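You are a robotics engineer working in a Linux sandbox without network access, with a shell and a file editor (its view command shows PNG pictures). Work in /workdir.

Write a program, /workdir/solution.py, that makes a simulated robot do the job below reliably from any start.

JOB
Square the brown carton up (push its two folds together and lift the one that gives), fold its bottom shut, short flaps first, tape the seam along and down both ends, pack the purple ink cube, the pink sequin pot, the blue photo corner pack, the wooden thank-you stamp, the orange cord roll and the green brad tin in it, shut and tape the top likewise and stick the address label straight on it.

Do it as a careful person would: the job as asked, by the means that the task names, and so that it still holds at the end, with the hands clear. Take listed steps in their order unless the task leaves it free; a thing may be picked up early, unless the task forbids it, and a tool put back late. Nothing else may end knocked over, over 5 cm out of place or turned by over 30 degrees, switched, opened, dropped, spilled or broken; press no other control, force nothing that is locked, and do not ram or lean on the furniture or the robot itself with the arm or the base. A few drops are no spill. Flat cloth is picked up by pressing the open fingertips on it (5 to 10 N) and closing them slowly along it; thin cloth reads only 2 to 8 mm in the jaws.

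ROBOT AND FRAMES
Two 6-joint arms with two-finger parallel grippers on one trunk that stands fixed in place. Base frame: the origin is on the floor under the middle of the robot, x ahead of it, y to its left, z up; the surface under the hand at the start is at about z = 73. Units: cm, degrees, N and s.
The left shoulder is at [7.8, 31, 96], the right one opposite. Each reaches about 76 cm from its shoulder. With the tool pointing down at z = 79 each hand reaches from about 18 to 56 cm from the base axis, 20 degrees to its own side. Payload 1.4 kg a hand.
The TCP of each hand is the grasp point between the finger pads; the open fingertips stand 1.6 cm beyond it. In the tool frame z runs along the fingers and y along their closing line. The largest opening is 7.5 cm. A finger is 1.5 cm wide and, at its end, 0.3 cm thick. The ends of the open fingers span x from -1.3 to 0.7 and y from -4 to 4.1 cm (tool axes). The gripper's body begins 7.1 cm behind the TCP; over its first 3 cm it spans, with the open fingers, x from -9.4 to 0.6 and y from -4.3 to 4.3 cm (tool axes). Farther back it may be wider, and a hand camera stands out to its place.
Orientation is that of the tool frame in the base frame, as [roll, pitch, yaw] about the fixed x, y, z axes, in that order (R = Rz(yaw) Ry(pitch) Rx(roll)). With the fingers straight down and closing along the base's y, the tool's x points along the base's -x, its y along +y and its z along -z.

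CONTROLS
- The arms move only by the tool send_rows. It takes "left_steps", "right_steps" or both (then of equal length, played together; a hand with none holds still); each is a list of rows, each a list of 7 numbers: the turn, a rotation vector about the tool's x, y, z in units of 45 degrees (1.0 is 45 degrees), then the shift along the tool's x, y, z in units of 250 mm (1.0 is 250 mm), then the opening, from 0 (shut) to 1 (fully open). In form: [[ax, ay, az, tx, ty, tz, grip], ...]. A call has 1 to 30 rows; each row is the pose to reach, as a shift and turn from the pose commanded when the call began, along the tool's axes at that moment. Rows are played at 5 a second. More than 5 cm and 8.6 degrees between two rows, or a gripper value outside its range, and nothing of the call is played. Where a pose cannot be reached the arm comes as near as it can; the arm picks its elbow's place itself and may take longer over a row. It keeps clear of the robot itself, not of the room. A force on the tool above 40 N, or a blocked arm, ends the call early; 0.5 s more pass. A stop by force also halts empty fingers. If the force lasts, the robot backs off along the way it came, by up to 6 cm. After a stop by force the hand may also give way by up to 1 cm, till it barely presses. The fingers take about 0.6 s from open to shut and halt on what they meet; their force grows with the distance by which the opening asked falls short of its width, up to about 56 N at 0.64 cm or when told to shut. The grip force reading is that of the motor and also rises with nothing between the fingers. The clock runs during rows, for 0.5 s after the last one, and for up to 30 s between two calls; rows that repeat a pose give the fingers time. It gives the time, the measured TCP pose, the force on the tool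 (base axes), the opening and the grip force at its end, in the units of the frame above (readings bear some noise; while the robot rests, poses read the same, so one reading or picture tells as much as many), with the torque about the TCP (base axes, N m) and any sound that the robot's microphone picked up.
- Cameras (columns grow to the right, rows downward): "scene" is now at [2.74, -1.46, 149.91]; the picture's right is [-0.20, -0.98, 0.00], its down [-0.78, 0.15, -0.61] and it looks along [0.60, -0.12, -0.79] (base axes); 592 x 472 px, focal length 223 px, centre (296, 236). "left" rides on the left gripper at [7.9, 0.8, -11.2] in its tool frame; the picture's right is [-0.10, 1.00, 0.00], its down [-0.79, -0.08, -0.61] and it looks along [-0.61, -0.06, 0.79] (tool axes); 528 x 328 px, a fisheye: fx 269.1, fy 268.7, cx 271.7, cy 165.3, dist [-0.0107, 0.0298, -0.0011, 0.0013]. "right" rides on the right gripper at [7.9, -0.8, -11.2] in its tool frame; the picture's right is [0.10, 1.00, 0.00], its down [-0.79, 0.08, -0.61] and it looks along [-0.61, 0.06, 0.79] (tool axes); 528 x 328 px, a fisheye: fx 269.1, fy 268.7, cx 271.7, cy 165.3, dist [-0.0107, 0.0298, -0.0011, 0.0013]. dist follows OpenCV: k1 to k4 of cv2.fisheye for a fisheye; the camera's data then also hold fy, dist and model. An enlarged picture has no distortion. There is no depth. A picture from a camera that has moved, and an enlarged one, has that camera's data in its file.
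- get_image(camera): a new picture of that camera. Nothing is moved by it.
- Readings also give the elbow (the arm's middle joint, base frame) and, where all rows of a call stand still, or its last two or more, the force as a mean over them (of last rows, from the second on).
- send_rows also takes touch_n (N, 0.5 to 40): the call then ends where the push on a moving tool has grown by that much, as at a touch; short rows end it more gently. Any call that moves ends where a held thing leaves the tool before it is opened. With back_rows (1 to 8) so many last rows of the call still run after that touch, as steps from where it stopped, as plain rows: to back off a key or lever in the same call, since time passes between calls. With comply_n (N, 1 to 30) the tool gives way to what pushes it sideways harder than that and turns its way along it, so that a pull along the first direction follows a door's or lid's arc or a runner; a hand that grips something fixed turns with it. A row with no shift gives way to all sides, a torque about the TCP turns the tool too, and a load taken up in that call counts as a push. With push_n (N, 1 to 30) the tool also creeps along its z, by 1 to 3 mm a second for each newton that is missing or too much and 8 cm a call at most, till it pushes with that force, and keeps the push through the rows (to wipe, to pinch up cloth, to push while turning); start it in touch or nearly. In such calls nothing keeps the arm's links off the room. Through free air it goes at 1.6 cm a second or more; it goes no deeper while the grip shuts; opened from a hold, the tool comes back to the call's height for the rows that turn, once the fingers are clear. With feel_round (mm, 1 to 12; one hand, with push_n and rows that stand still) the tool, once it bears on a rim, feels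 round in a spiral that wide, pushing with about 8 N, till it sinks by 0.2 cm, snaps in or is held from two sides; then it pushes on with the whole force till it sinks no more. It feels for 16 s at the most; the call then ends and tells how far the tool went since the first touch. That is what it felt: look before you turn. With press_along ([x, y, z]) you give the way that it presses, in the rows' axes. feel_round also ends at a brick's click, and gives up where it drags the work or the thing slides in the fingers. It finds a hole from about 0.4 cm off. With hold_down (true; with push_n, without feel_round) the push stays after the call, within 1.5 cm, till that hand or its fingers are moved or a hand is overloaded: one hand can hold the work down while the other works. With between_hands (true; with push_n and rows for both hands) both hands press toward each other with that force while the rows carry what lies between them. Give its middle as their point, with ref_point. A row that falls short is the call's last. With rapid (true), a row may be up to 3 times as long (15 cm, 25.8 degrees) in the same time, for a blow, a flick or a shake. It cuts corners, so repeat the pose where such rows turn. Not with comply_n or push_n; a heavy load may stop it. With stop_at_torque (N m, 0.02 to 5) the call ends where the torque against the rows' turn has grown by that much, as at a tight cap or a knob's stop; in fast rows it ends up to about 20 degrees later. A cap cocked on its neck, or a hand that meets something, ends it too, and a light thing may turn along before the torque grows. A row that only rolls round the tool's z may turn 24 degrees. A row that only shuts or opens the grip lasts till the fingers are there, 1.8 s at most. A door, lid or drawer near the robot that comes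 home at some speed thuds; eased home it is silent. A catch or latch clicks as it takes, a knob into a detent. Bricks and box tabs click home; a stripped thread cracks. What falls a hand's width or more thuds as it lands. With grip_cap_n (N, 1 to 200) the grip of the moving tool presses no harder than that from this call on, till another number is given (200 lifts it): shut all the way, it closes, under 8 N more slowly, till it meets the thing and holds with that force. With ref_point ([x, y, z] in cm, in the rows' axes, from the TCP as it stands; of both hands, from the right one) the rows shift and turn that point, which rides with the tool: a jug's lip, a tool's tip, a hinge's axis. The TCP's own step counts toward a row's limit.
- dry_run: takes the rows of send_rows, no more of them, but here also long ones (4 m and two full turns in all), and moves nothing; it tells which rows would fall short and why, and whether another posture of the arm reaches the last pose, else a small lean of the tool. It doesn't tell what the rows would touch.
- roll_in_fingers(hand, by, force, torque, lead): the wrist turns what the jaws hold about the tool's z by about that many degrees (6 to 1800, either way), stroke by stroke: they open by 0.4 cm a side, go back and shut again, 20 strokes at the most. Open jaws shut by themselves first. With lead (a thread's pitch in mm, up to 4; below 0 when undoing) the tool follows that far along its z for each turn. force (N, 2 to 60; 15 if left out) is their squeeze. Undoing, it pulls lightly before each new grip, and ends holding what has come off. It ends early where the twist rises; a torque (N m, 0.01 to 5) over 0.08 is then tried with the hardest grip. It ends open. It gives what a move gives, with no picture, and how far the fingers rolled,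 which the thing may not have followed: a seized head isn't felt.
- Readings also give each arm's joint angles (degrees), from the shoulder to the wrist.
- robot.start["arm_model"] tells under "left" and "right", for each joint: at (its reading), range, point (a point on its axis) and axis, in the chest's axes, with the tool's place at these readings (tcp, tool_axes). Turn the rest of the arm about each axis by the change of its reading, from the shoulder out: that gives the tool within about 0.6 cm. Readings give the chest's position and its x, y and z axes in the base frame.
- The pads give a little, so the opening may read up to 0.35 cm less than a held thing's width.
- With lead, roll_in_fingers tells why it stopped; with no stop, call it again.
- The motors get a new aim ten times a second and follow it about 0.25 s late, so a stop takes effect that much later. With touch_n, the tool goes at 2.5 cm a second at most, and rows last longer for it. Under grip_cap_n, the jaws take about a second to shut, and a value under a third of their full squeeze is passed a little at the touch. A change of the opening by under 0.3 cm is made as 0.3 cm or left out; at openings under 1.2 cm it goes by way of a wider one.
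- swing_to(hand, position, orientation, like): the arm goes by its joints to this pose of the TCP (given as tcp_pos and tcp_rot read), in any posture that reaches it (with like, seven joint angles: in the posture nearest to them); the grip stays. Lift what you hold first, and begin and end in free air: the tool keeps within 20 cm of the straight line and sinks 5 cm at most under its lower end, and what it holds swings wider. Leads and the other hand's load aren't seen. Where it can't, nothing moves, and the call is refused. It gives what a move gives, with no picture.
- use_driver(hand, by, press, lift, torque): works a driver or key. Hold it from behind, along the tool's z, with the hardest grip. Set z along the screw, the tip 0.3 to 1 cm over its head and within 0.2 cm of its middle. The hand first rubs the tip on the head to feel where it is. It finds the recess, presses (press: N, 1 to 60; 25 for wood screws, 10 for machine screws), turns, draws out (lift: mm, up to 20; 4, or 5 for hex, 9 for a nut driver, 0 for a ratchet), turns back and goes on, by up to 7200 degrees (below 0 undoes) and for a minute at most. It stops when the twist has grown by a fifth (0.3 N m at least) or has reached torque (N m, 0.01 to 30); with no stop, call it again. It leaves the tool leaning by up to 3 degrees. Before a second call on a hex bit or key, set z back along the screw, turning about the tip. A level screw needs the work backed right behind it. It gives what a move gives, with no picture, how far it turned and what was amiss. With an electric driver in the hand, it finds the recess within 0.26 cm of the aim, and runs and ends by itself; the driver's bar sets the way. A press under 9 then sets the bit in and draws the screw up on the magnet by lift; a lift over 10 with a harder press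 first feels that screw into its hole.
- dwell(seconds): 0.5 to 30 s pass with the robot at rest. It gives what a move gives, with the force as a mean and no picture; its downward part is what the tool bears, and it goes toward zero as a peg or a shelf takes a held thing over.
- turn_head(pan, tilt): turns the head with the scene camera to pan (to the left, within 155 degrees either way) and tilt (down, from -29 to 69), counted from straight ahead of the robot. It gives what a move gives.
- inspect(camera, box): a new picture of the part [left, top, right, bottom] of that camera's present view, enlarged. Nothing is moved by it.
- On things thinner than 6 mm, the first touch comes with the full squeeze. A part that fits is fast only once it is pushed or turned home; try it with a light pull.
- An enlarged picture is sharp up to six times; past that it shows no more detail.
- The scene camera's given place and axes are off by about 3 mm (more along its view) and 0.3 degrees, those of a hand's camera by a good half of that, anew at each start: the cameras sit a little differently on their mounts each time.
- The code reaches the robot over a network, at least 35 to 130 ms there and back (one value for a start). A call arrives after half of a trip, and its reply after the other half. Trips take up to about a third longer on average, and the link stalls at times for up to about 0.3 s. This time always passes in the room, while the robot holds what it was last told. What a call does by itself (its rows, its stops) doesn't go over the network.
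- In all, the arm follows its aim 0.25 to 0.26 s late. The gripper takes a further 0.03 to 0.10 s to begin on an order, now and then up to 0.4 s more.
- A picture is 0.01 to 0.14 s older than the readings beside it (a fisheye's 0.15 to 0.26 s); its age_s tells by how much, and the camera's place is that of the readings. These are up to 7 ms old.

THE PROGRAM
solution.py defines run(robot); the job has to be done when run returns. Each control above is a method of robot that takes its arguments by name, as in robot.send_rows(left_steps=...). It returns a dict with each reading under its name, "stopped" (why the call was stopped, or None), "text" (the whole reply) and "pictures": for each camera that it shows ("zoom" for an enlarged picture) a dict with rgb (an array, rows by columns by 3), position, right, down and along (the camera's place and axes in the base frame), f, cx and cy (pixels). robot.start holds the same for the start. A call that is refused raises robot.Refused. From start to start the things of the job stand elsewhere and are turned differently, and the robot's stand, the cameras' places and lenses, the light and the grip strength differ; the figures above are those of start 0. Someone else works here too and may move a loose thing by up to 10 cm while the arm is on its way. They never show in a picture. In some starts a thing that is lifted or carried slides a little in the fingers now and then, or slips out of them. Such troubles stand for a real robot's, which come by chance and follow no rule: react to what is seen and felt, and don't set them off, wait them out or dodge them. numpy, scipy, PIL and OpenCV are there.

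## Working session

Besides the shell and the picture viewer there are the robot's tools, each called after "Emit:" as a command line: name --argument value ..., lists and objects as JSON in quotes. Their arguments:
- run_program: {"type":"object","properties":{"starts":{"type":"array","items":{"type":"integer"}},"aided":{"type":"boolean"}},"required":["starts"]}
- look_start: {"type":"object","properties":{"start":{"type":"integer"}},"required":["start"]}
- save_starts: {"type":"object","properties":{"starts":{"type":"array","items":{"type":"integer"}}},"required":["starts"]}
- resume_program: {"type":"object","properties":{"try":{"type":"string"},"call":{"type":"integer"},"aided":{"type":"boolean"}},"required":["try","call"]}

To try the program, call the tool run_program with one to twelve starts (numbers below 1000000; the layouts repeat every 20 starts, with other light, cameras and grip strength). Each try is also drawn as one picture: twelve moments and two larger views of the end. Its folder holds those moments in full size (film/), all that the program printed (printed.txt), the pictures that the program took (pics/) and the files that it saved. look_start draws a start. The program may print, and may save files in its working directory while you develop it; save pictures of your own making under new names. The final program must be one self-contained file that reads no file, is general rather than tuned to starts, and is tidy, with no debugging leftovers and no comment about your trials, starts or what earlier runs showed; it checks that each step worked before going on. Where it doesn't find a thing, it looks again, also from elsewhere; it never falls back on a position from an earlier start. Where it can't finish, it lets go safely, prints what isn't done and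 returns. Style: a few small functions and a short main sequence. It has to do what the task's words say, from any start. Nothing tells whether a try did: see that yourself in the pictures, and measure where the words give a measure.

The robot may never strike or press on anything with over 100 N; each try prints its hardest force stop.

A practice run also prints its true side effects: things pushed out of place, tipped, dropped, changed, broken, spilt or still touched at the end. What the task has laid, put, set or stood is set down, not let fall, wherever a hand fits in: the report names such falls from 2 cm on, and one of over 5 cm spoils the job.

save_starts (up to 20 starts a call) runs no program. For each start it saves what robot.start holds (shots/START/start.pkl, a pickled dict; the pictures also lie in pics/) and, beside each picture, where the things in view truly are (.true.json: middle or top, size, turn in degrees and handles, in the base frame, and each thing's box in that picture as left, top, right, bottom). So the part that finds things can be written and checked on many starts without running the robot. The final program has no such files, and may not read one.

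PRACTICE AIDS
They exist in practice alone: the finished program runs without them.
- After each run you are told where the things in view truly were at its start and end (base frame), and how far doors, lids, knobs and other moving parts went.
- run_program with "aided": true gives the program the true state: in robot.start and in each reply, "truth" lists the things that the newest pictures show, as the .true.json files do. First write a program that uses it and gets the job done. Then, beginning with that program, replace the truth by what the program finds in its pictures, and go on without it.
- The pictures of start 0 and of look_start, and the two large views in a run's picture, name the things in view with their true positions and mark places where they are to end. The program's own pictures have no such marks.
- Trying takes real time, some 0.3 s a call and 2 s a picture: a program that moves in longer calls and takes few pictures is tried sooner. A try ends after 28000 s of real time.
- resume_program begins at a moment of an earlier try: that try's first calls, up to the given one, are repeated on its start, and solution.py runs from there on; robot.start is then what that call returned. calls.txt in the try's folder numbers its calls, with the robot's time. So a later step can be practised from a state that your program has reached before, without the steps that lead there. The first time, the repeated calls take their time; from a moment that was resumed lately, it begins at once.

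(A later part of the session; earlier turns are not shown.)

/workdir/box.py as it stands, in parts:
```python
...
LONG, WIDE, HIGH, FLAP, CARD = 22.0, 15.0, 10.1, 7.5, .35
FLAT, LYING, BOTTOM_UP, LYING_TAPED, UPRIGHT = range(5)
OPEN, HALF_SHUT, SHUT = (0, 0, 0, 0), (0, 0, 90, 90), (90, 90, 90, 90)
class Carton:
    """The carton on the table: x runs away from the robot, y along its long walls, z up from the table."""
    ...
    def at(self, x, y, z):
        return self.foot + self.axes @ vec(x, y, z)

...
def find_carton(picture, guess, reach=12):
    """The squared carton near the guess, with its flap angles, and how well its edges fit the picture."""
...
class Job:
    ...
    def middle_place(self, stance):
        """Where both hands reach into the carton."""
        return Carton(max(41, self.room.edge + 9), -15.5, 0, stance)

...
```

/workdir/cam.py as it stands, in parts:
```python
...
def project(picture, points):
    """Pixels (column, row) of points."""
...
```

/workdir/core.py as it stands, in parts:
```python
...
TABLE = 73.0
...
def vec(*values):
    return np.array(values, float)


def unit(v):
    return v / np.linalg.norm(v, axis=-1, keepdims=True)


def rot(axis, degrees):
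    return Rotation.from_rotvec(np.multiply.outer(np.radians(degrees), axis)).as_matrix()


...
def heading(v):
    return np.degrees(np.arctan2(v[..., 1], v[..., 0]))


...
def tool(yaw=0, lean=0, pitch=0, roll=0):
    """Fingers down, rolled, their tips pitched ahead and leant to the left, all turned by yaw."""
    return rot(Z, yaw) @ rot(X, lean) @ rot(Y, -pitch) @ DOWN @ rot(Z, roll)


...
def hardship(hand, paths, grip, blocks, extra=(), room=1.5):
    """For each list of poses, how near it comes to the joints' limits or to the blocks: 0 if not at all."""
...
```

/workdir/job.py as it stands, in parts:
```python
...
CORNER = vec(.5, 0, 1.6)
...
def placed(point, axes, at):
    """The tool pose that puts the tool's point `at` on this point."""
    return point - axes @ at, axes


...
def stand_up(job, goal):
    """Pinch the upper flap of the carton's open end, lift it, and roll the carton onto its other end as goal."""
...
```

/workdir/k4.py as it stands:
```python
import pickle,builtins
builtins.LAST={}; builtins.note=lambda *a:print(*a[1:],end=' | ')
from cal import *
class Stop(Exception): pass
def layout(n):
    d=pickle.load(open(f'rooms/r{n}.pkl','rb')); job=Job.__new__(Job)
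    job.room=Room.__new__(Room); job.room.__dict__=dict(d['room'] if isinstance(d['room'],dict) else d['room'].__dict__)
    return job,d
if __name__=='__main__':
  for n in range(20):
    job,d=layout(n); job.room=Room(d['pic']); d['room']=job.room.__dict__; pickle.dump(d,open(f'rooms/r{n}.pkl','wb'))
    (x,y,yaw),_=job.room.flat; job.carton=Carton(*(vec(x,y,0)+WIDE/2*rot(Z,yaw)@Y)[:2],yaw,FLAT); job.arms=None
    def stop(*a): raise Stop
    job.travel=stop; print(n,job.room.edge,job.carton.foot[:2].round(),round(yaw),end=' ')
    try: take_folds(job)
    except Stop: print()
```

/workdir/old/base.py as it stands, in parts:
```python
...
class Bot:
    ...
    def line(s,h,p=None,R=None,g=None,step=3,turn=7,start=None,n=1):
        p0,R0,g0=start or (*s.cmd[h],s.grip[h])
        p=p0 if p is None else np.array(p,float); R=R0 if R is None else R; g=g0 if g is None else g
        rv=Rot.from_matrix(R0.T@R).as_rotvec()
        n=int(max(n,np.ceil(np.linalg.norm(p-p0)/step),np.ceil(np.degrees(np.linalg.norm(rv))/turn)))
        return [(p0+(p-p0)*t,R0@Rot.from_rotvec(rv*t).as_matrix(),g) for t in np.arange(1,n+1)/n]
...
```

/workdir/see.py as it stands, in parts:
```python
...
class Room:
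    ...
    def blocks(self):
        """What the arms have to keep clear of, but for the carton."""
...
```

```bash
cd /workdir; cat off.py offplan.py | head -90; grep -n "easiest left\|REACH\|STOP\|TIGHT" runs/097_start0/log.txt runs/097_start17/log.txt | cut -c1-220
```

```text
"""offline reach check: python3 off.py [layouts]"""
import inspect,sys,builtins,pickle,re
src=open('solution.py').read(); G={}; exec(src,G); globals().update(G)
LOG=[]
def note(*a):
    if not isinstance(a[0],str): return
    if a[0]=='easiest':
        if a[4]<6 or a[6]<1 or V: LOG.append(f'{STAGE[0]}: easiest {a[1][0]} {tuple(map(float,a[2]))} m{a[4]:.0f} g{a[6]:.1f}')
    elif a[0]=='TIGHT way' and a[3] not in (0,23): LOG.append(f'{STAGE[0]}: tight {a[1]} {a[2]:.1f} @{a[3]}')
STAGE=['']; WORST={}
class FakeArms(Arms):
    def __init__(s):
        s.aim={h:forward(h,PARK[h])[:2] for h in HANDS}; s.grip=dict.fromkeys(HANDS,1.); s.load=dict.fromkeys(HANDS,()); s.reading={'text':''}; s.f=0
    def call(s,name,**k): return {'stopped':None,'text':''}
    def pose(s,h): return s.aim[h]
    def opening(s,h): return 2.2
    def heard(s,x): return True
    def force(s,h):
        import inspect
        f=inspect.stack()[1]
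        if f.function=='press_top': return Z*f.frame.f_locals['push']*1.4
        if f.function=='push' or f.function=='<listcomp>': return Y*SIDE[h]*12
        return np.zeros(3)
    def touch_down(s,h,reach=3): s.shift(**{h:-1.1*Z}); return s.aim[h][0][2]
def check_rows(rows):
    B={}
    for h in HANDS:
        r=rows.get(h,[(*A.aim[h],A.grip[h])]); q,m=inverse(h,np.array([x[0] for x in r]),np.array([x[1] for x in r]))
        if h in rows:
            k=(STAGE[0],h[0]+' margin'); i=m.argmin()
            if m[i]<WORST.get(k,(3,))[0]: WORST[k]=(m[i],r[i][0].round(),q[i].round())
        B[h]=balls(h,q,r[-1][2],A.load[h])
        if h in rows:
            g=clearance(*balls(h,q,r[-1][2]),J.room.blocks()); k=(STAGE[0],h[0]+' room'); i=g.argmin()
            if g[i]<WORST.get(k,(.5,))[0]: WORST[k]=(g[i],r[i][0].round(),int(np.argmin([clearance(*balls(h,q[i],r[-1][2]),[b]) for b in J.room.blocks()])))
    d=(np.linalg.norm(B['left'][0][:,:,None]-B['right'][0][:,None],axis=-1)-B['left'][1][:,None]-B['right'][1]).min(); k=(STAGE[0],'arms')
    if d<WORST.get(k,(4.5,))[0]: WORST[k]=(d,inspect.stack()[2].function,inspect.stack()[3].function,A.aim['left'][0].round(),A.aim['right'][0].round())
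for k in ('state','show','brief','wall_angle'): G[k]=lambda *a,**k:''
G['extra']=lambda r:[]; G['note']=note; G['check_rows']=check_rows; G['TRUTH']['brown carton inside']={'top':[0,0,0]}
_go=Contact.go
def go(s,goal,force=np.zeros(3),*a,**k):
    e=_go(s,goal,force,*a,**k); s.sag*=0; s.misread*=0; c=J.carton; r=(goal[0]+goal[1]@s.at-c.at(0,0,c.top))@c.axes
    return c.axes@vec(0,2*(r[2]>1 and r[1]<-11),-1*(r[1]>12.3))
Contact.go=go
class Fake(Job):
    def locate(s,g): s.carton=Carton(*g.foot[:2],g.yaw,g.stance,g.shut); return s.carton
    def look(s): pass
    def locate_gun(s): return s.room.gun
    def locate_roller(s): return in_hand(ROLLER),WORKING_GRIP
exec(open('offplan.py').read())
V='-v' in sys.argv
for i in [int(a) for a in sys.argv[1:] if a.isdigit()] or range(20):
    d=pickle.load(open(f'rooms/r{i}.pkl','rb')); J=Fake(); J.arms=A=FakeArms(); J.room=Room.__new__(Room); J.room.__dict__.update(d['room']); J.truth=d['truth']
    x,y,yaw=J.room.flat[0]; J.carton=Carton(*(vec(x,y,0)+rot(Z,yaw)@vec(0,7.5,0))[:2],yaw,FLAT)
    LOG.clear(); WORST.clear()
    for name,f in plan(J):
        STAGE[0]=name
        try: f()
        except Failed as e: LOG.append(f'{name}: FAILED {e}')
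    print('== layout',i,'edge',J.room.edge)
    for l in LOG: print('  ',l)
    for k,v in WORST.items(): print('  ',*k,round(v[0],1),*v[1:])
def plan(j):
    def popped(job,carton,floor,level):
        start,axes=job.arms.aim['right']; start=start+.5*Z; along=carton.axes@Y
        return lambda angle,by:(start+carton.axes@(fold(angle)-fold(2))+(by+1.5)*along,axes)
    G['pop_open']=popped
    def seal(n):
        yield n+'short',lambda: fold_short_flaps(j)
        yield n+'slide',lambda: slide(j,j.taping_place(j.carton.stance))
        yield n+'long',lambda: fold_long_flaps(j)
        yield n+'hold',lambda: hold_seam(j)
        stand=j.room.gun
        yield n+'gun',lambda: take_gun(j,WORKING_GRIP)
        yield n+'tape',lambda: tape_seam(j)
        def reset():
            j.arms.aim={h:forward(h,PARK[h])[:2] for h in HANDS}; lay_gun(j,WORKING_GRIP,stand)
        yield n+'lay',reset
    yield 'square',lambda: square_up(j)
    yield 'stand',lambda: stand_up(j,j.middle_place(BOTTOM_UP))
    yield 'movegun',lambda: move_gun(j,gun_stand(j))
    yield from seal('1')
    yield 'turn',lambda: quarter_turn(j,Carton(j.carton.foot[0]+2,j.carton.foot[1]-1,10,LYING_TAPED))
    yield 'stand2',lambda: stand_up(j,j.middle_place(UPRIGHT))
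    yield from seal('2')
runs/097_start0/log.txt:2:[5] easiest left (0, 35, 40, 12) margin 55.0 gap 2.0
runs/097_start17/log.txt:2:[5] easiest left (0, 35, 30, 0) margin 65.0 gap 2.4
runs/097_start17/log.txt:4:[11] STOPPED stopped in row 1 (left hand): the force on the tool passed its limit at 42 N (the readings are from after the stop); the commanded pose is now the measured one
runs/097_start17/log.txt:27:[50] easiest left (40, 36, 2.5) margin 16.0 gap -2.9
runs/097_start17/log.txt:28:[50] TIGHT way left -2.9 23
runs/097_start17/log.txt:29:[53] STOPPED ["left hand out of reach, approached as far as the arm can: row 5 (row 5: the arm would meet the robot's body; short by 1.4 cm and 0.0 degrees)"]
runs/097_start17/log.txt:30:[54] STOPPED ["left hand out of reach, approached as far as the arm can: row 1 (row 1: the arm would meet the robot's body; short by 0.7 cm and 1.0 degrees)"]
runs/097_start17/log.txt:47:[66] STOPPED stopped in row 5 (right hand): the force on the tool passed its limit at 52 N (the readings are from after the stop); the commanded pose is now the measured one
runs/097_start17/log.txt:49:[75] STOPPED stopped in row 4 (right hand): the force on the tool passed its limit at 53 N (the readings are from after the stop); the commanded pose is now the measured one
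runs/097_start17/log.txt:51:[83] STOPPED stopped in row 5 (right hand): the force on the tool passed its limit at 54 N (the readings are from after the stop); the commanded pose is now the measured one
runs/097_start17/log.txt:53:[91] STOPPED stopped in row 4 (right hand): the force on the tool passed its limit at 55 N (the readings are from after the stop); the commanded pose is now the measured one
```

```bash
cd /workdir; cat > k5.py <<'E'
from k4 import *
import core
res=[]
builtins.note=lambda *a: res.append(a)
def stop(*a): raise Stop
for n,xs in ((0,(50,53,56,59)),(7,(43,46,49)),(16,(30,33,36,39))):
  job,d=layout(n); job.arms=None; job.travel=stop; job.room.gun=None
  for x in xs:
    for y in (-14,-18,-22,-26):
        print('edge',job.room.edge,x,y,end=': ')
        for yaw in (-20,0,20,35):
            job.carton=Carton(x,y,yaw,LYING); res.clear()
            try: stand_up(job,job.middle_place(BOTTOM_UP))
            except Stop: a=res[0]; print(f'{yaw:3d} {str(a[2]):16s} m{a[4]:4.0f} g{a[6]:4.1f}',end=' |')
        print()
E
python3 k5.py
```

```text
edge 37.05 50 -14: -20 (40, 20, 5)      m -13 g 5.7 |  0 (40, 20, 5)      m -13 g 3.6 | 20 (40, 20, 5)      m -13 g 2.5 | 35 (40, 20, 5)      m -13 g 3.0 |
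edge 37.05 50 -18: -20 (40, 20, 5)      m -13 g 5.9 |  0 (40, 20, 5)      m -13 g 3.8 | 20 (40, 20, 5)      m -13 g 2.7 | 35 (40, 20, 5)      m -13 g 2.7 |
edge 37.05 50 -22: -20 (40, 20, 5)      m -13 g 6.1 |  0 (40, 20, 5)      m -13 g 4.0 | 20 (40, 20, 5)      m -13 g 2.8 | 35 (40, 20, 5)      m -13 g 1.5 |
edge 37.05 50 -26: -20 (40, 20, 5)      m -13 g 6.3 |  0 (40, 20, 5)      m -13 g 4.1 | 20 (40, 20, 5)      m -13 g 2.9 | 35 (40, 28, 5)      m -13 g 2.1 |
edge 37.05 53 -14: -20 (40, 20, 5)      m -13 g 7.4 |  0 (40, 20, 5)      m -13 g 4.4 | 20 (40, 20, 5)      m -13 g 3.6 | 35 (40, 20, 5)      m -13 g 4.0 |
edge 37.05 53 -18: -20 (40, 20, 5)      m -13 g 7.6 |  0 (40, 20, 5)      m -13 g 4.5 | 20 (40, 20, 5)      m -13 g 3.8 | 35 (40, 20, 5)      m -13 g 4.0 |
edge 37.05 53 -22: -20 (40, 20, 5)      m -13 g 7.9 |  0 (40, 20, 5)      m -13 g 4.6 | 20 (40, 20, 5)      m -13 g 4.0 | 35 (40, 20, 5)      m -13 g 3.5 |
edge 37.05 53 -26: -20 (40, 20, 5)      m -13 g 8.1 |  0 (40, 20, 5)      m -13 g 4.7 | 20 (40, 20, 5)      m -13 g 4.0 | 35 (40, 20, 5)      m -13 g 3.1 |
edge 37.05 56 -14: -20 (40, 20, 5)      m -13 g 8.6 |  0 (40, 20, 5)      m -13 g 5.4 | 20 (40, 20, 5)      m -13 g 4.7 | 35 (40, 20, 5)      m -13 g 5.4 |
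edge 37.05 56 -18: -20 (40, 20, 5)      m -13 g 9.3 |  0 (40, 20, 5)      m -13 g 5.6 | 20 (40, 20, 5)      m -13 g 4.9 | 35 (40, 20, 5)      m -13 g 5.4 |
edge 37.05 56 -22: -20 (40, 20, 5)      m -13 g10.0 |  0 (40, 20, 5)      m -13 g 5.8 | 20 (40, 20, 5)      m -13 g 5.0 | 35 (40, 20, 5)      m -13 g 4.9 |
edge 37.05 56 -26: -20 (40, 20, 5)      m -13 g10.2 |  0 (40, 20, 5)      m -13 g 6.0 | 20 (40, 20, 5)      m -13 g 5.1 | 35 (40, 20, 5)      m -18 g 4.4 |
edge 37.05 59 -14: -20 (40, 20, 5)      m -13 g 8.1 |  0 (40, 20, 5)      m -13 g 7.0 | 20 (40, 20, 5)      m -13 g 5.7 | 35 (40, 20, 5)      m -13 g 6.5 |
edge 37.05 59 -18: -20 (40, 20, 5)      m -13 g 8.8 |  0 (40, 20, 5)      m -13 g 7.2 | 20 (40, 20, 5)      m -13 g 5.9 | 35 (40, 20, 5)      m -13 g 6.6 |
edge 37.05 59 -22: -20 (40, 20, 5)      m -13 g 9.4 |  0 (40, 20, 5)      m -13 g 7.5 | 20 (40, 20, 5)      m -13 g 6.1 | 35 (40, 20, 5)      m -13 g 6.3 |
edge 37.05 59 -26: -20 (40, 20, 5)      m -13 g10.6 |  0 (40, 20, 5)      m -13 g 7.7 | 20 (40, 20, 5)      m -13 g 6.2 | 35 (40, 20, 5)      m -26 g 3.8 |
edge 26.8 43 -14: -20 (40, 28, 2.5)    m  16 g 2.5 |  0 (40, 28, 2.5)    m  16 g 2.2 | 20 (40, 28, 2.5)    m  16 g 1.5 | 35 (40, 36, 2.5)    m  16 g 2.2 |
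edge 26.8 43 -18: -20 (40, 28, 2.5)    m  16 g 2.5 |  0 (40, 28, 2.5)    m  16 g 2.2 | 20 (40, 28, 2.5)    m  16 g 1.5 | 35 (40, 36, 2.5)    m  16 g 0.8 |
edge 26.8 43 -22: -20 (40, 28, 2.5)    m  16 g 2.5 |  0 (40, 28, 2.5)    m  16 g 2.2 | 20 (40, 28, 2.5)    m  16 g 1.4 | 35 (40, 36, 2.5)    m  14 g-0.9 |
edge 26.8 43 -26: -20 (40, 28, 2.5)    m  16 g 2.5 |  0 (40, 28, 2.5)    m  16 g 2.2 | 20 (40, 36, 5)      m  28 g 1.5 | 35 (40, 36, 5)      m  -5 g-2.9 |
edge 26.8 46 -14: -20 (40, 20, 2.5)    m  16 g 3.3 |  0 (40, 28, 2.5)    m  16 g 2.7 | 20 (40, 20, 2.5)    m  16 g 1.4 | 35 (40, 20, 2.5)    m  16 g 1.7 |
edge 26.8 46 -18: -20 (40, 20, 2.5)    m  16 g 3.3 |  0 (40, 28, 2.5)    m  16 g 2.7 | 20 (40, 20, 2.5)    m  16 g 1.4 | 35 (40, 36, 2.5)    m  16 g 2.6 |
edge 26.8 46 -22: -20 (40, 20, 2.5)    m  16 g 3.3 |  0 (40, 28, 2.5)    m  16 g 2.7 | 20 (40, 20, 2.5)    m  16 g 1.4 | 35 (40, 36, 2.5)    m  12 g 1.7 |
edge 26.8 46 -26: -20 (40, 20, 2.5)    m  16 g 3.3 |  0 (40, 28, 2.5)    m  16 g 2.7 | 20 (40, 28, 2.5)    m  16 g 1.5 | 35 (40, 36, 5)      m  -6 g-0.2 |
edge 26.8 49 -14: -20 (40, 20, 2.5)    m  16 g 5.0 |  0 (40, 20, 2.5)    m  16 g 3.2 | 20 (40, 20, 2.5)    m  16 g 2.6 | 35 (40, 20, 2.5)    m  16 g 3.3 |
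edge 26.8 49 -18: -20 (40, 20, 2.5)    m  16 g 5.1 |  0 (40, 20, 2.5)    m  16 g 3.4 | 20 (40, 20, 2.5)    m  16 g 2.7 | 35 (40, 20, 2.5)    m  16 g 2.5 |
edge 26.8 49 -22: -20 (40, 20, 2.5)    m  16 g 5.3 |  0 (40, 20, 2.5)    m  16 g 3.6 | 20 (40, 20, 2.5)    m  16 g 2.8 | 35 (40, 20, 2.5)    m  12 g 1.7 |
edge 26.8 49 -26: -20 (40, 20, 2.5)    m  16 g 5.5 |  0 (40, 20, 2.5)    m  16 g 3.6 | 20 (40, 20, 2.5)    m  16 g 2.4 | 35 (40, 28, 5)      m  -8 g 1.2 |
edge 20.05 30 -14: -20 (40, 36, 5)      m  10 g-1.3 |  0 (40, 36, 2.5)    m  16 g-3.8 | 20 (40, 36, 0)      m   3 g-4.7 | 35 (40, 36, 0)      m   3 g-4.8 |
edge 20.05 30 -18: -20 (40, 36, 5)      m  18 g-1.3 |  0 (40, 36, 2.5)    m  16 g-3.8 | 20 (40, 36, 0)      m   3 g-4.8 | 35 (40, 20, 5)      m  12 g-5.7 |
edge 20.05 30 -22: -20 (40, 36, 5)      m  27 g-1.3 |  0 (40, 36, 0)      m   3 g-3.7 | 20 (40, 36, 2.5)    m  16 g-4.8 | 35 (40, 36, 5)      m  10 g-6.0 |
edge 20.05 30 -26: -20 (40, 36, 5)      m  28 g-1.3 |  0 (40, 36, 2.5)    m  16 g-3.4 | 20 (40, 20, 2.5)    m  16 g-5.7 | 35 (40, 36, 5)      m -27 g-6.9 |
edge 20.05 33 -14: -20 (40, 36, 5)      m  12 g 0.4 |  0 (40, 36, 2.5)    m  16 g-2.1 | 20 (40, 36, 0)      m   3 g-2.9 | 35 (40, 36, 0)      m   3 g-2.9 |
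edge 20.05 33 -18: -20 (40, 36, 5)      m  20 g 0.4 |  0 (40, 36, 2.5)    m  16 g-2.1 | 20 (40, 36, 0)      m   3 g-3.3 | 35 (40, 36, 2.5)    m  16 g-4.1 |
edge 20.05 33 -22: -20 (40, 36, 5)      m  28 g 0.4 |  0 (40, 36, 2.5)    m  16 g-2.1 | 20 (40, 36, 5)      m  28 g-4.3 | 35 (40, 36, 5)      m  20 g-5.6 |
edge 20.05 33 -26: -20 (40, 36, 5)      m  28 g 0.4 |  0 (40, 36, 2.5)    m  16 g-2.1 | 20 (40, 36, 2.5)    m  16 g-5.6 | 35 (40, 36, 5)      m -18 g-7.4 |
edge 20.05 36 -14: -20 (40, 36, 2.5)    m  16 g 0.5 |  0 (40, 36, 2.5)    m  16 g 0.2 | 20 (40, 36, 0)      m   3 g-0.9 | 35 (40, 36, 2.5)    m  16 g-1.8 |
edge 20.05 36 -18: -20 (40, 36, 5)      m  22 g 0.6 |  0 (40, 36, 2.5)    m  16 g 0.2 | 20 (40, 36, 0)      m   3 g-1.2 | 35 (40, 36, 2.5)    m  16 g-2.9 |
edge 20.05 36 -22: -20 (40, 36, 5)      m  28 g 0.6 |  0 (40, 36, 2.5)    m  16 g 0.2 | 20 (40, 36, 5)      m  28 g-2.3 | 35 (40, 36, 5)      m  27 g-4.0 |
edge 20.05 36 -26: -20 (40, 36, 5)      m  28 g 0.6 |  0 (40, 36, 2.5)    m  16 g 0.2 | 20 (40, 36, 2.5)    m  16 g-3.3 | 35 (40, 36, 5)      m -12 g-6.6 |
edge 20.05 39 -14: -20 (40, 28, 2.5)    m  16 g 1.5 |  0 (40, 36, 2.5)    m  16 g 0.5 | 20 (40, 36, 2.5)    m  16 g 0.6 | 35 (40, 36, 2.5)    m  16 g-0.1 |
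edge 20.05 39 -18: -20 (40, 28, 2.5)    m  16 g 1.5 |  0 (40, 36, 2.5)    m  16 g 0.5 | 20 (40, 36, 2.5)    m  16 g 0.2 | 35 (40, 36, 5)      m  28 g-1.6 |
edge 20.05 39 -22: -20 (40, 28, 2.5)    m  16 g 1.5 |  0 (40, 36, 2.5)    m  16 g 0.5 | 20 (40, 36, 0)      m   3 g 0.2 | 35 (40, 36, 5)      m  28 g-3.3 |
edge 20.05 39 -26: -20 (40, 28, 2.5)    m  16 g 1.5 |  0 (40, 36, 2.5)    m  16 g 0.5 | 20 (40, 36, 2.5)    m  16 g-0.9 | 35 (40, 36, 5)      m  -7 g-5.5 |
```

```bash
cd /workdir; cat > k6.py <<'E'
from k4 import *
import sys
for n in map(int,sys.argv[1:]):
    job,d=layout(n); (x,y,yaw),_=job.room.flat; c=Carton(*(vec(x,y,0)+WIDE/2*rot(Z,yaw)@Y)[:2],yaw,FLAT); B=job.room.blocks()
    print(n,'fold',c.at(0,11,0),'label',job.room.label[0],heading(job.room.label[1]@X),'tray',job.room.tray[0],heading(job.room.tray[2]@X))
    opts=list(itertools.product((0,-2,-3.5,2,3.5),(35,28,20,10,0),(0,10,20,30,40,50,60),(-24,-12,0,12,24,36,48,60),(0,90,180,270)))
    P=[[placed(c.at(o[0],y,0),tool(c.yaw+o[3],-o[1],o[2],o[4]),CORNER) for y in (12.2,11)] for o in opts]
    hardship('left',P,0,B[1:]); g=LAST['gap']; m=LAST['margin']
    # hull of closed fingers: how far the hull overhangs the fold per height
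    hull=np.array([(x,s*y,z) for x,y,z in ((.5,2.5,-5.2),(-9.4,2.5,-5.2),(-1.9,.7,-.3)) for s in (1,-1)])-CORNER
    out=[]
    for o,p,gg,mm in zip(opts,P,g,m):
        h=hull@p[0][1].T@c.axes; over=np.degrees(np.arctan2(h[:,1],h[:,2])).min(); low=np.degrees(np.arcsin(unit(h)[:,2])).min()
        if over>8 and mm>8 and low>8: out.append((round(gg,1),o,round(over),round(low),round(mm)))
    out.sort(reverse=True); print(*out[:8],sep='\n')
E
python3 k6.py 9 19 8; python3 - <<'E'
import pickle
from PIL import Image
d=pickle.load(open('/workdir/rooms/r9.pkl','rb')); Image.fromarray(d['pic']['rgb']).save('/tmp/m.png')
E
```

```text
9 fold [59.74156113 -4.43255817 73.        ] label [59.85707478  7.35154671 80.5       ] -5.65144277972122 tray [42.71774822 13.13477471 73.        ] -15.00004129233186
(np.float64(-1.7), (-3.5, 28, 40, -12, 0), 11, 28, 47)
(np.float64(-1.9), (-3.5, 10, 40, 0, 270), 10, 9, 18)
(np.float64(-2.5), (-3.5, 35, 30, 0, 0), 12, 28, 30)
(np.float64(-2.6), (-2, 35, 40, 0, 0), 9, 23, 50)
(np.float64(-2.6), (-3.5, 35, 40, 0, 0), 9, 23, 53)
(np.float64(-2.6), (-3.5, 35, 40, -12, 0), 18, 23, 43)
(np.float64(-2.6), (-3.5, 35, 20, 12, 0), 9, 32, 15)
(np.float64(-2.7), (-3.5, 28, 50, -24, 0), 13, 22, 51)
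19 fold [57.11085655 -2.76764359 73.        ] label [69.84841528  8.68678265 80.5       ] -13.020397355796877 tray [52.6946262  13.43336542 73.        ] 11.076694991161968
(np.float64(0.7), (0, 28, 30, -12, 0), 9, 34, 17)
(np.float64(0.5), (-2, 28, 30, -12, 0), 9, 34, 37)
(np.float64(0.3), (0, 28, 40, -12, 0), 11, 28, 53)
(np.float64(0.3), (-2, 35, 20, 12, 0), 9, 32, 48)
(np.float64(0.3), (-2, 35, 10, 24, 0), 9, 26, 34)
(np.float64(0.2), (-2, 28, 40, -12, 0), 11, 28, 57)
(np.float64(0.1), (-2, 35, 30, 0, 0), 12, 28, 54)
(np.float64(-0.1), (-2, 28, 40, -24, 0), 8, 28, 52)
8 fold [50.39818957 -0.4558231  73.        ] label [61.73256595 14.08764793 80.5       ] -0.14288688790920706 tray [44.16725296 16.30230138 73.        ] -0.09383598735565325
(np.float64(0.9), (0, 28, 30, -12, 0), 9, 34, 65)
(np.float64(0.9), (-2, 28, 30, -12, 0), 9, 34, 68)
(np.float64(0.9), (-3.5, 28, 30, -12, 0), 9, 34, 70)
(np.float64(0.6), (2, 28, 30, -12, 0), 9, 34, 62)
(np.float64(0.6), (0, 35, 10, 24, 0), 9, 26, 61)
(np.float64(0.6), (-2, 35, 10, 12, 0), 12, 26, 64)
(np.float64(0.6), (-3.5, 35, 10, 0, 0), 15, 26, 62)
(np.float64(0.6), (-3.5, 35, 0, 0, 0), 15, 20, 53)
```

View /tmp/m.png

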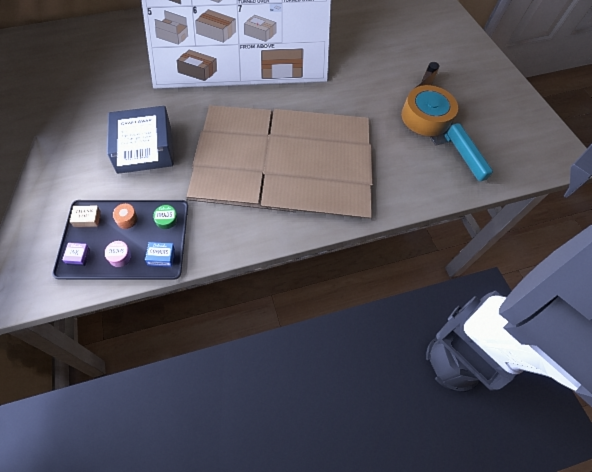

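```bash
cd /workdir; cat > k7.py <<'E'
from k4 import *
from PIL import Image
ims=[]
for n in range(20):
    job,d=layout(n); pic=d['pic']
    xs=np.arange(85,10,-.4); ys=np.arange(40,-100,-.4)
    g=np.stack(np.meshgrid(xs,ys,[TABLE],indexing='ij'),-1)[:,:,0]
    im=cv2.remap(pic['rgb'],np.float32(project(pic,g)),None,cv2.INTER_LINEAR)
    for y in (-60,-70,-80): cv2.line(im,(int((40-y)/.4),0),(int((40-y)/.4),20),(255,0,0),1)
    cv2.circle(im,(int((40+64)/.4),int((85-job.room.edge-8)/.4)),3,(255,255,0),-1)
    cv2.putText(im,str(n),(3,15),0,.5,(255,255,0)); ims.append(im)
Image.fromarray(np.vstack([np.hstack(ims[i:i+4]) for i in range(0,20,4)])).save('/tmp/m.png')
E
python3 k7.py
```

```text
(no output)
```

View /tmp/m.png

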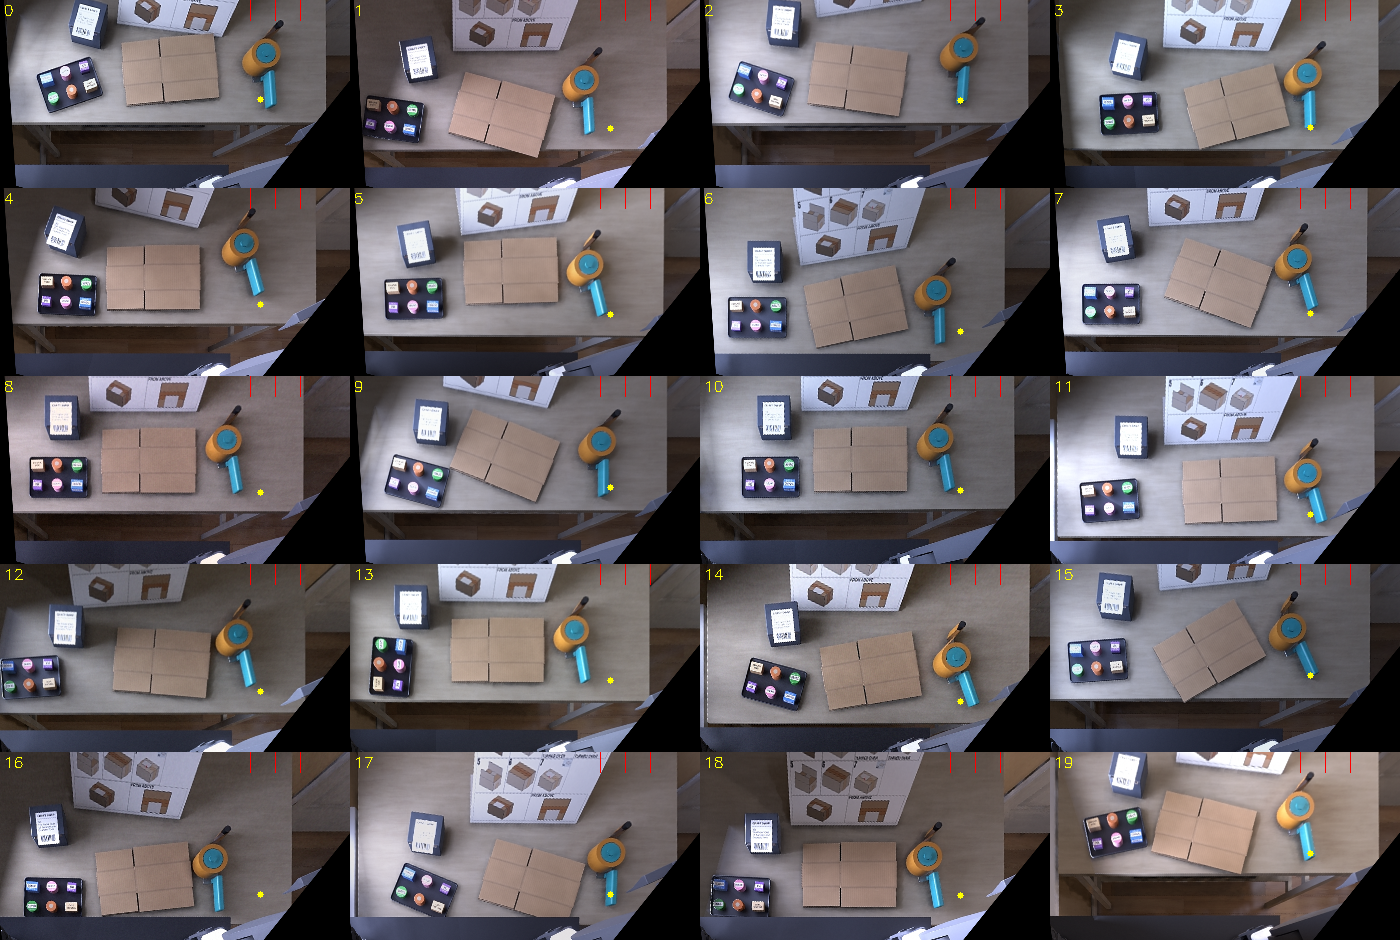

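```bash
cd /workdir; ls runs/*/look*.pkl | wc -l; cat > k8.py <<'E'
from k4 import *
import glob,sys
from multiprocessing import Pool
H={'ly':(LYING,OPEN),'bo':(BOTTOM_UP,OPEN),'bh':(BOTTOM_UP,HALF_SHUT),'bs':(BOTTOM_UP,SHUT),'b53':(BOTTOM_UP,(53,53,90,90)),'lt':(LYING_TAPED,OPEN),'uo':(UPRIGHT,OPEN),'uh':(UPRIGHT,HALF_SHUT),'us':(UPRIGHT,SHUT),'u53':(UPRIGHT,(53,53,90,90))}
def one(f):
    d=pickle.load(open(f,'rb'))
    if 'flaps' not in d: return ''
    st=d['stance']; names={LYING:'ly bo',BOTTOM_UP:'bo bh bs b53 ly lt',LYING_TAPED:'lt bs uo',UPRIGHT:'uo uh us u53 lt'}[st].split()
    r={k:find_carton(d['pic'],Carton(*d['guess'],*H[k]))[1] for k in names}
    return f"{f[5:]} {st} {np.round(d['flaps'])} "+' '.join(f'{k}:{v*100:.0f}' for k,v in sorted(r.items(),key=lambda x:-x[1]))
fs=sorted(glob.glob('runs/*/look*.pkl'))[-60:]
with Pool(2) as p:
    for l in p.imap(one,fs): print(l)
E
OMP_NUM_THREADS=1 timeout 550 python3 k8.py
```

```text
73
082_start1/look140.pkl 2 [90. 90. 90. 90.] b53:79 bs:77 bh:72 bo:68 lt:67 ly:62
082_start1/look216.pkl 2 [ 90.  96. 103. 106.] b53:77 bs:76 bh:68 ly:65 lt:62 bo:60
082_start1/look232.pkl 3 [0. 0. 0. 0.] lt:86 uo:68 bs:51
082_start1/look249.pkl 4 [0. 0. 0. 0.] lt:87 uo:68 uh:58 us:54 u53:52
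083_start1/look234.pkl 3 [0. 0. 0. 0.] lt:83 uo:63 bs:49
083_start1/look252.pkl 4 [0. 0. 0. 0.] uo:91 lt:79 uh:76 u53:66 us:59
084_start1/look234.pkl 3 [0. 0. 0. 0.] uo:85 bs:83 lt:75
084_start1/look252.pkl 4 [0. 0. 0. 0.] lt:81 uo:68 uh:62 u53:56 us:49
085_start1/look234.pkl 3 [0. 0. 0. 0.] lt:79 uo:54 bs:48
085_start1/look252.pkl 4 [0. 0. 0. 0.] uo:85 lt:76 uh:70 u53:57 us:49
086_start1/look237.pkl 3 [0. 0. 0. 0.] lt:79 uo:60 bs:45
086_start1/look258.pkl 4 [0. 0. 0. 0.] uo:88 lt:77 uh:66 u53:57 us:53
086_start1/look259.pkl 4 [ 4.  0. -0.  4.] uo:85 lt:78 uh:66 u53:55 us:52
086_start1/look274.pkl 4 [4. 1. 0. 5.] uo:87 lt:76 uh:67 us:52 u53:52
086_start1/look289.pkl 4 [ 3. -0.  1.  5.] uo:88 lt:70 uh:69 us:53 u53:51
086_start1/look304.pkl 4 [3. 1. 0. 3.] uo:86 lt:77 uh:67 us:51 u53:50
086_start1/look319.pkl 4 [ 3. -2. -1.  2.] uo:87 lt:77 uh:72 us:53 u53:53
086_start1/look335.pkl 4 [ 0. -0. -1.  3.] uo:85 uh:75 lt:74 us:57 u53:55
088_start1/look275.pkl 4 [0. 0. 0. 0.] uo:86 lt:78 uh:68 u53:54 us:50
088_start1/look291.pkl 4 [ 0.  1. -2.  5.] uo:85 lt:76 uh:66 u53:53 us:50
088_start1/look308.pkl 4 [ 1.  1. -3.  4.] uo:85 lt:76 uh:66 u53:53 us:49
088_start1/look338.pkl 4 [ 2.  0. -2.  4.] uo:87 lt:77 uh:66 u53:54 us:52
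088_start1/look356.pkl 4 [ 1.  0. -2.  4.] uo:88 lt:74 uh:68 u53:53 us:52
088_start1/look372.pkl 4 [2. 1. 1. 4.] uo:89 lt:77 uh:69 us:55 u53:53
089_start1/look390.pkl 4 [4. 1. 1. 4.] uo:89 lt:79 uh:72 u53:59 us:57
089_start1/look398.pkl 4 [0. 0. 0. 0.] uo:86 lt:80 uh:72 u53:70 us:61
089_start1/look430.pkl 4 [ 0.  0. 90. 90.] uh:79 uo:68 lt:62 u53:59 us:55
089_start1/look439.pkl 4 [ 0.  0. 90. 90.] uh:89 uo:77 us:67 u53:64 lt:60
090_start1/look390.pkl 4 [4. 1. 1. 4.] uo:88 lt:80 uh:71 us:57 u53:57
090_start1/look398.pkl 4 [0. 0. 0. 0.] uo:84 lt:81 uh:71 u53:68 us:62
090_start1/look432.pkl 4 [ 0.  0. 90. 90.] uh:79 uo:67 lt:64 u53:56 us:53
090_start1/look441.pkl 4 [ 0.  0. 90. 90.] uh:89 uo:75 us:68 u53:68 lt:55
091_start1/look273.pkl 4 [0. 0. 0. 0.] uo:86 lt:78 uh:67 u53:54 us:50
091_start1/look307.pkl 4 [ 0.  1. -1.  4.] uo:87 lt:78 uh:66 u53:53 us:49
091_start1/look324.pkl 4 [ 1. -1. -2.  4.] uo:86 lt:76 uh:67 u53:55 us:49
091_start1/look355.pkl 4 [ 1. -0. -3.  5.] uo:86 lt:75 uh:68 u53:59 us:49
091_start1/look386.pkl 4 [ 1.  1. -2.  5.] uo:88 lt:78 uh:68 u53:59 us:54
091_start1/look402.pkl 4 [ 4. -1. -1.  3.] uo:87 lt:79 uh:71 u53:59 us:53
091_start1/look419.pkl 4 [ 4. -0. -2.  4.] uo:90 lt:78 uh:72 u53:56 us:53
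091_start1/look427.pkl 4 [0. 0. 0. 0.] uo:83 lt:79 uh:72 u53:69 us:58
091_start1/look459.pkl 4 [ 0.  0. 90. 90.] uh:77 uo:69 u53:62 us:61 lt:61
091_start1/look467.pkl 4 [ 0.  0. 90. 90.] uh:88 uo:75 us:69 u53:66 lt:60
091_start1/look498.pkl 4 [90. 90. 90. 90.] lt:68 u53:67 us:64 uh:59 uo:58
094_start1/look501.pkl 4 [90. 90. 90. 90.] u53:73 us:71 uo:64 uh:63 lt:50
095_start1/look500.pkl 4 [90. 90. 90. 90.] u53:74 us:73 uh:66 uo:66 lt:59
095_start1/look578.pkl 4 [91. 96. 92. 96.] u53:77 us:74 uh:67 uo:57 lt:56
096_start1/look579.pkl 4 [91. 96. 92. 96.] u53:78 us:74 uh:68 lt:55 uo:52
096_start1/look605.pkl 4 [119.  63.  84.  90.] u53:74 us:73 uh:70 uo:49 lt:47
097_start17/look50.pkl 1 [0. 0. 0. 0.] ly:46 bo:44
097_start17/look62.pkl 2 [0. 0. 0. 0.] ly:54 bo:51 lt:47 b53:44 bh:43 bs:41
097_start5/look103.pkl 2 [0. 0. 0. 0.] bo:83 bh:70 ly:57 lt:56 b53:54 bs:52
097_start5/look112.pkl 2 [0. 0. 0. 0.] bo:81 bh:68 ly:58 lt:55 b53:54 bs:50
097_start5/look51.pkl 1 [0. 0. 0. 0.] ly:90 bo:49
097_start5/look62.pkl 2 [0. 0. 0. 0.] bo:77 bh:65 ly:53 b53:52 lt:52 bs:51
097_start5/look83.pkl 2 [0. 0. 0. 0.] bo:84 bh:71 lt:62 ly:56 bs:53 b53:51
097_start5/look92.pkl 2 [0. 0. 0. 0.] bo:84 bh:73 ly:55 lt:55 b53:52 bs:51
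097_start7/look100.pkl 2 [ 0.  0. 90. 90.] bh:73 bo:64 ly:61 lt:59 b53:53 bs:50
097_start7/look108.pkl 2 [ 0.  0. 90. 90.] bh:87 bo:80 lt:64 bs:63 ly:63 b53:62
097_start7/look45.pkl 1 [0. 0. 0. 0.] ly:88 bo:65
097_start7/look56.pkl 2 [0. 0. 0. 0.] bo:79 bh:67 lt:66 ly:64 b53:60 bs:48
```

```bash
cd /workdir; ls runs/095_start1 | head -30; grep -n "heard" runs/095_start1/printed.txt | cut -c1-230 | head -40; python3 - <<'E'
import pickle
d=pickle.load(open('/workdir/runs/096_start1/look605.pkl','rb'))
for k,v in d['truth'].items(): print(k,{a:b for a,b in v.items() if a not in('name','box')})
E
```

```text
aims.pkl
calls.txt
film
film.png
gun511.pkl
look500.pkl
look578.pkl
pics
printed.txt
solution.py
36:[514] -12.6 -4.8 err [-0.   0.1 -0.2] true [  0.1 -12.9  -5. ] F [ 1. -5.  0.] heard: rip C[48.3, -13.4, 78.2] -51.0 90 f9
40:[518] -12.6 -3.2 err [-0.   0.3 -0.1] true [  0.3 -12.7  -3.3] F [-0. -7. -2.] heard: rip C[48.3, -13.4, 78.2] -51.0 90 f9
42:[520] -12.6 -1.6 err [-0.   0.3 -0.1] true [  0.3 -12.7  -1.6] F [-0. -7. -1.] heard: rip C[48.3, -13.4, 78.2] -51.0 90 f9
47:[525] -9.8 1.2 err [-0.4  0.3 -0.1] true [-0.1 -9.2  1.3] F [-1. -2.  3.] heard: rip C[48.3, -13.4, 78.2] -51.0 90 f9
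50:[528] -7.2 1.2 err [ 0.1  0.  -0.2] true [ 0.2 -6.9  1.2] F [ 1. -2.  7.] heard: rip C[48.3, -13.4, 78.2] -51.0 90 f9
51:[529] -5.8 1.2 err [ 0.   0.2 -0.3] true [ 0.1 -5.5  1.2] F [ 1. -2.  8.] heard: rip C[48.3, -13.4, 78.2] -51.0 90 f9
53:[531] -3.0 1.2 err [ 0.1 -0.1 -0.3] true [ 0.3 -2.8  1.2] F [ 1. -2.  8.] heard: rip C[48.3, -13.4, 78.2] -51.0 90 f9
54:[532] -1.6 1.2 err [ 0.1 -0.1 -0.3] true [ 0.4 -1.4  1.3] F [ 0. -2.  9.] heard: rip C[48.3, -13.4, 78.2] -51.0 90 f9
61:[542] -0.6 1.2 err [-0.4  0.6 -0.3] true [-0.5  0.4  1.3] F [ 1. -1.  7.] heard: rip C[48.3, -13.4, 78.2] -51.0 90 f9
63:[544] 1.8 1.2 err [ 0.1 -0.3 -0.4] true [-0.   1.9  1.3] F [-0. -1. 10.] heard: rip C[48.3, -13.4, 78.2] -51.0 90 f9
65:[546] 4.2 1.2 err [ 0.1  0.1 -0.4] true [0.  4.6 1.4] F [ 2. -1.  7.] heard: rip C[48.3, -13.4, 78.2] -51.0 90 f9
66:[547] 5.4 1.2 err [ 0.2 -0.1 -0.4] true [-0.   5.6  1.3] F [0. 0. 8.] heard: rip C[48.3, -13.4, 78.2] -51.0 90 f9
68:[549] 7.8 1.2 err [ 0.2 -0.2 -0.4] true [-0.2  7.9  1.3] F [-0. -1.  7.] heard: rip C[48.3, -13.4, 78.2] -51.0 90 f9
69:[550] 9.0 1.2 err [ 0.  -0.1 -0.4] true [-0.5  9.3  1.3] F [-0. -1.  7.] heard: rip C[48.3, -13.4, 78.2] -51.0 90 f9
76:[557] 12.6 -0.7 err [-0.4 -1.3  0.4] true [-0.9 12.4 -0.3] F [-2.  6.  2.] heard: rip C[48.3, -13.4, 78.2] -51.0 90 f9
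78:[559] 12.6 -2.1 err [-0.2 -1.3  0. ] true [-0.7 12.5 -2. ] F [-0.  5.  1.] heard: rip C[48.3, -13.4, 78.2] -51.0 90 f9
81:[562] 12.6 -4.2 err [ 0.  -1.2 -0.1] true [-0.5 12.4 -4.2] F [-0.  5.  1.] heard: rip C[48.4, -13.4, 78.2] -51.0 90 f9
84:[565] 12.6 -4.9 err [ 0.2 -1.3  0.1] true [-0.2 12.5 -4.7] F [2. 7. 0.] heard: snap C[48.4, -13.5, 78.2] -51.0 90 f9
brown carton {'centre': [48.4, -13.5, 78.2], 'size': [22.0, 10.1, 0.4], 'yaw': -51.0, 'tilt': 90, 'foot_top_z': [73.2, 83.3]}
pink sequin pot {'centre': [44.9, -25.0, 75.1], 'size': [4.0, 4.0, 2.8], 'yaw': 40.0, 'tilt': 0, 'foot_top_z': [73.7, 76.5]}
wooden thank-you stamp {'centre': [47.5, -19.3, 75.0], 'size': [4.6, 3.4, 2.6], 'yaw': -47.0, 'tilt': 0, 'foot_top_z': [73.7, 76.3]}
orange cord roll {'centre': [44.9, -15.8, 74.9], 'size': [4.0, 3.9, 3.0], 'yaw': -139.0, 'tilt': 0, 'foot_top_z': [73.3, 76.4]}
green brad tin {'centre': [42.1, -20.7, 74.4], 'size': [4.2, 4.2, 2.2], 'yaw': -21.0, 'tilt': 0, 'foot_top_z': [73.3, 75.6]}
address label {'centre': [40.3, -20.9, 83.5], 'size': [7.6, 11.4, 0.0], 'yaw': -140.0, 'tilt': 0, 'foot_top_z': [83.4, 83.6]}
window handle {'centre': [39.4, 52.9, 110.7], 'handles': [[39.4, 52.1, 106.8]], 'moves': 'turns', 'axis': [0.0, -1.0, 0.0], 'pivot': [39.4, 56.3, 114.8], 'now': 0.0, 'shut_open': [0.0, 90.0]}
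supplies tray {'centre': [38.3, 22.9, 73.5], 'size': [23.0, 16.0, 1.0], 'yaw': -97.0, 'tilt': 0, 'foot_top_z': [73.0, 74.0]}
teal tape gun {'centre': [34.7, -62.5, 75.9], 'size': [30.7, 12.5, 5.8], 'yaw': 27.0, 'tilt': 0, 'foot_top_z': [73.0, 78.8], 'handles': [[27.1, -68.2, 75.9]]}
brown carton back wall {'centre': [36.6, -23.4, 78.2], 'moves': 'turns', 'axis': [0.0, 0.0, -1.0], 'pivot': [43.6, -31.8, 78.2], 'now': 91.1, 'shut_open': [90.0, 0.0]}
brown carton back top flap {'centre': [39.6, -21.0, 83.3], 'handles': [[41.9, -19.1, 83.3]], 'moves': 'turns', 'axis': [-0.63, 0.78, 0.0], 'pivot': [36.6, -23.4, 83.3], 'now': 90.4, 'shut_open': [90.0, 0.0]}
```

```bash
cd /workdir; ls runs/096_start1/film runs/096_start1/pics | tail -30; python3 - <<'E'
import pickle
from PIL import Image
import numpy as np
a=pickle.load(open('/workdir/runs/096_start1/look605.pkl','rb'))['pic']['rgb']; b=pickle.load(open('/workdir/runs/096_start1/look579.pkl','rb'))['pic']['rgb']
Image.fromarray(np.hstack([b,a])).save('/tmp/m.png')
E
```

```text
runs/096_start1/film:
00_1006s.png
01_1006s.png
02_1063s.png
03_1063s.png
04_1119s.png
05_1119s.png
06_1178s.png
07_1178s.png
08_1241s.png
09_1241s.png
10_1259s.png
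11_1259s.png

runs/096_start1/pics:
638_zoom.json
638_zoom.png
639_zoom.json
639_zoom.png
640_zoom.json
640_zoom.png
651_zoom.json
651_zoom.png
666_zoom.json
666_zoom.png
667_zoom.json
667_zoom.png
668_zoom.json
668_zoom.png
```

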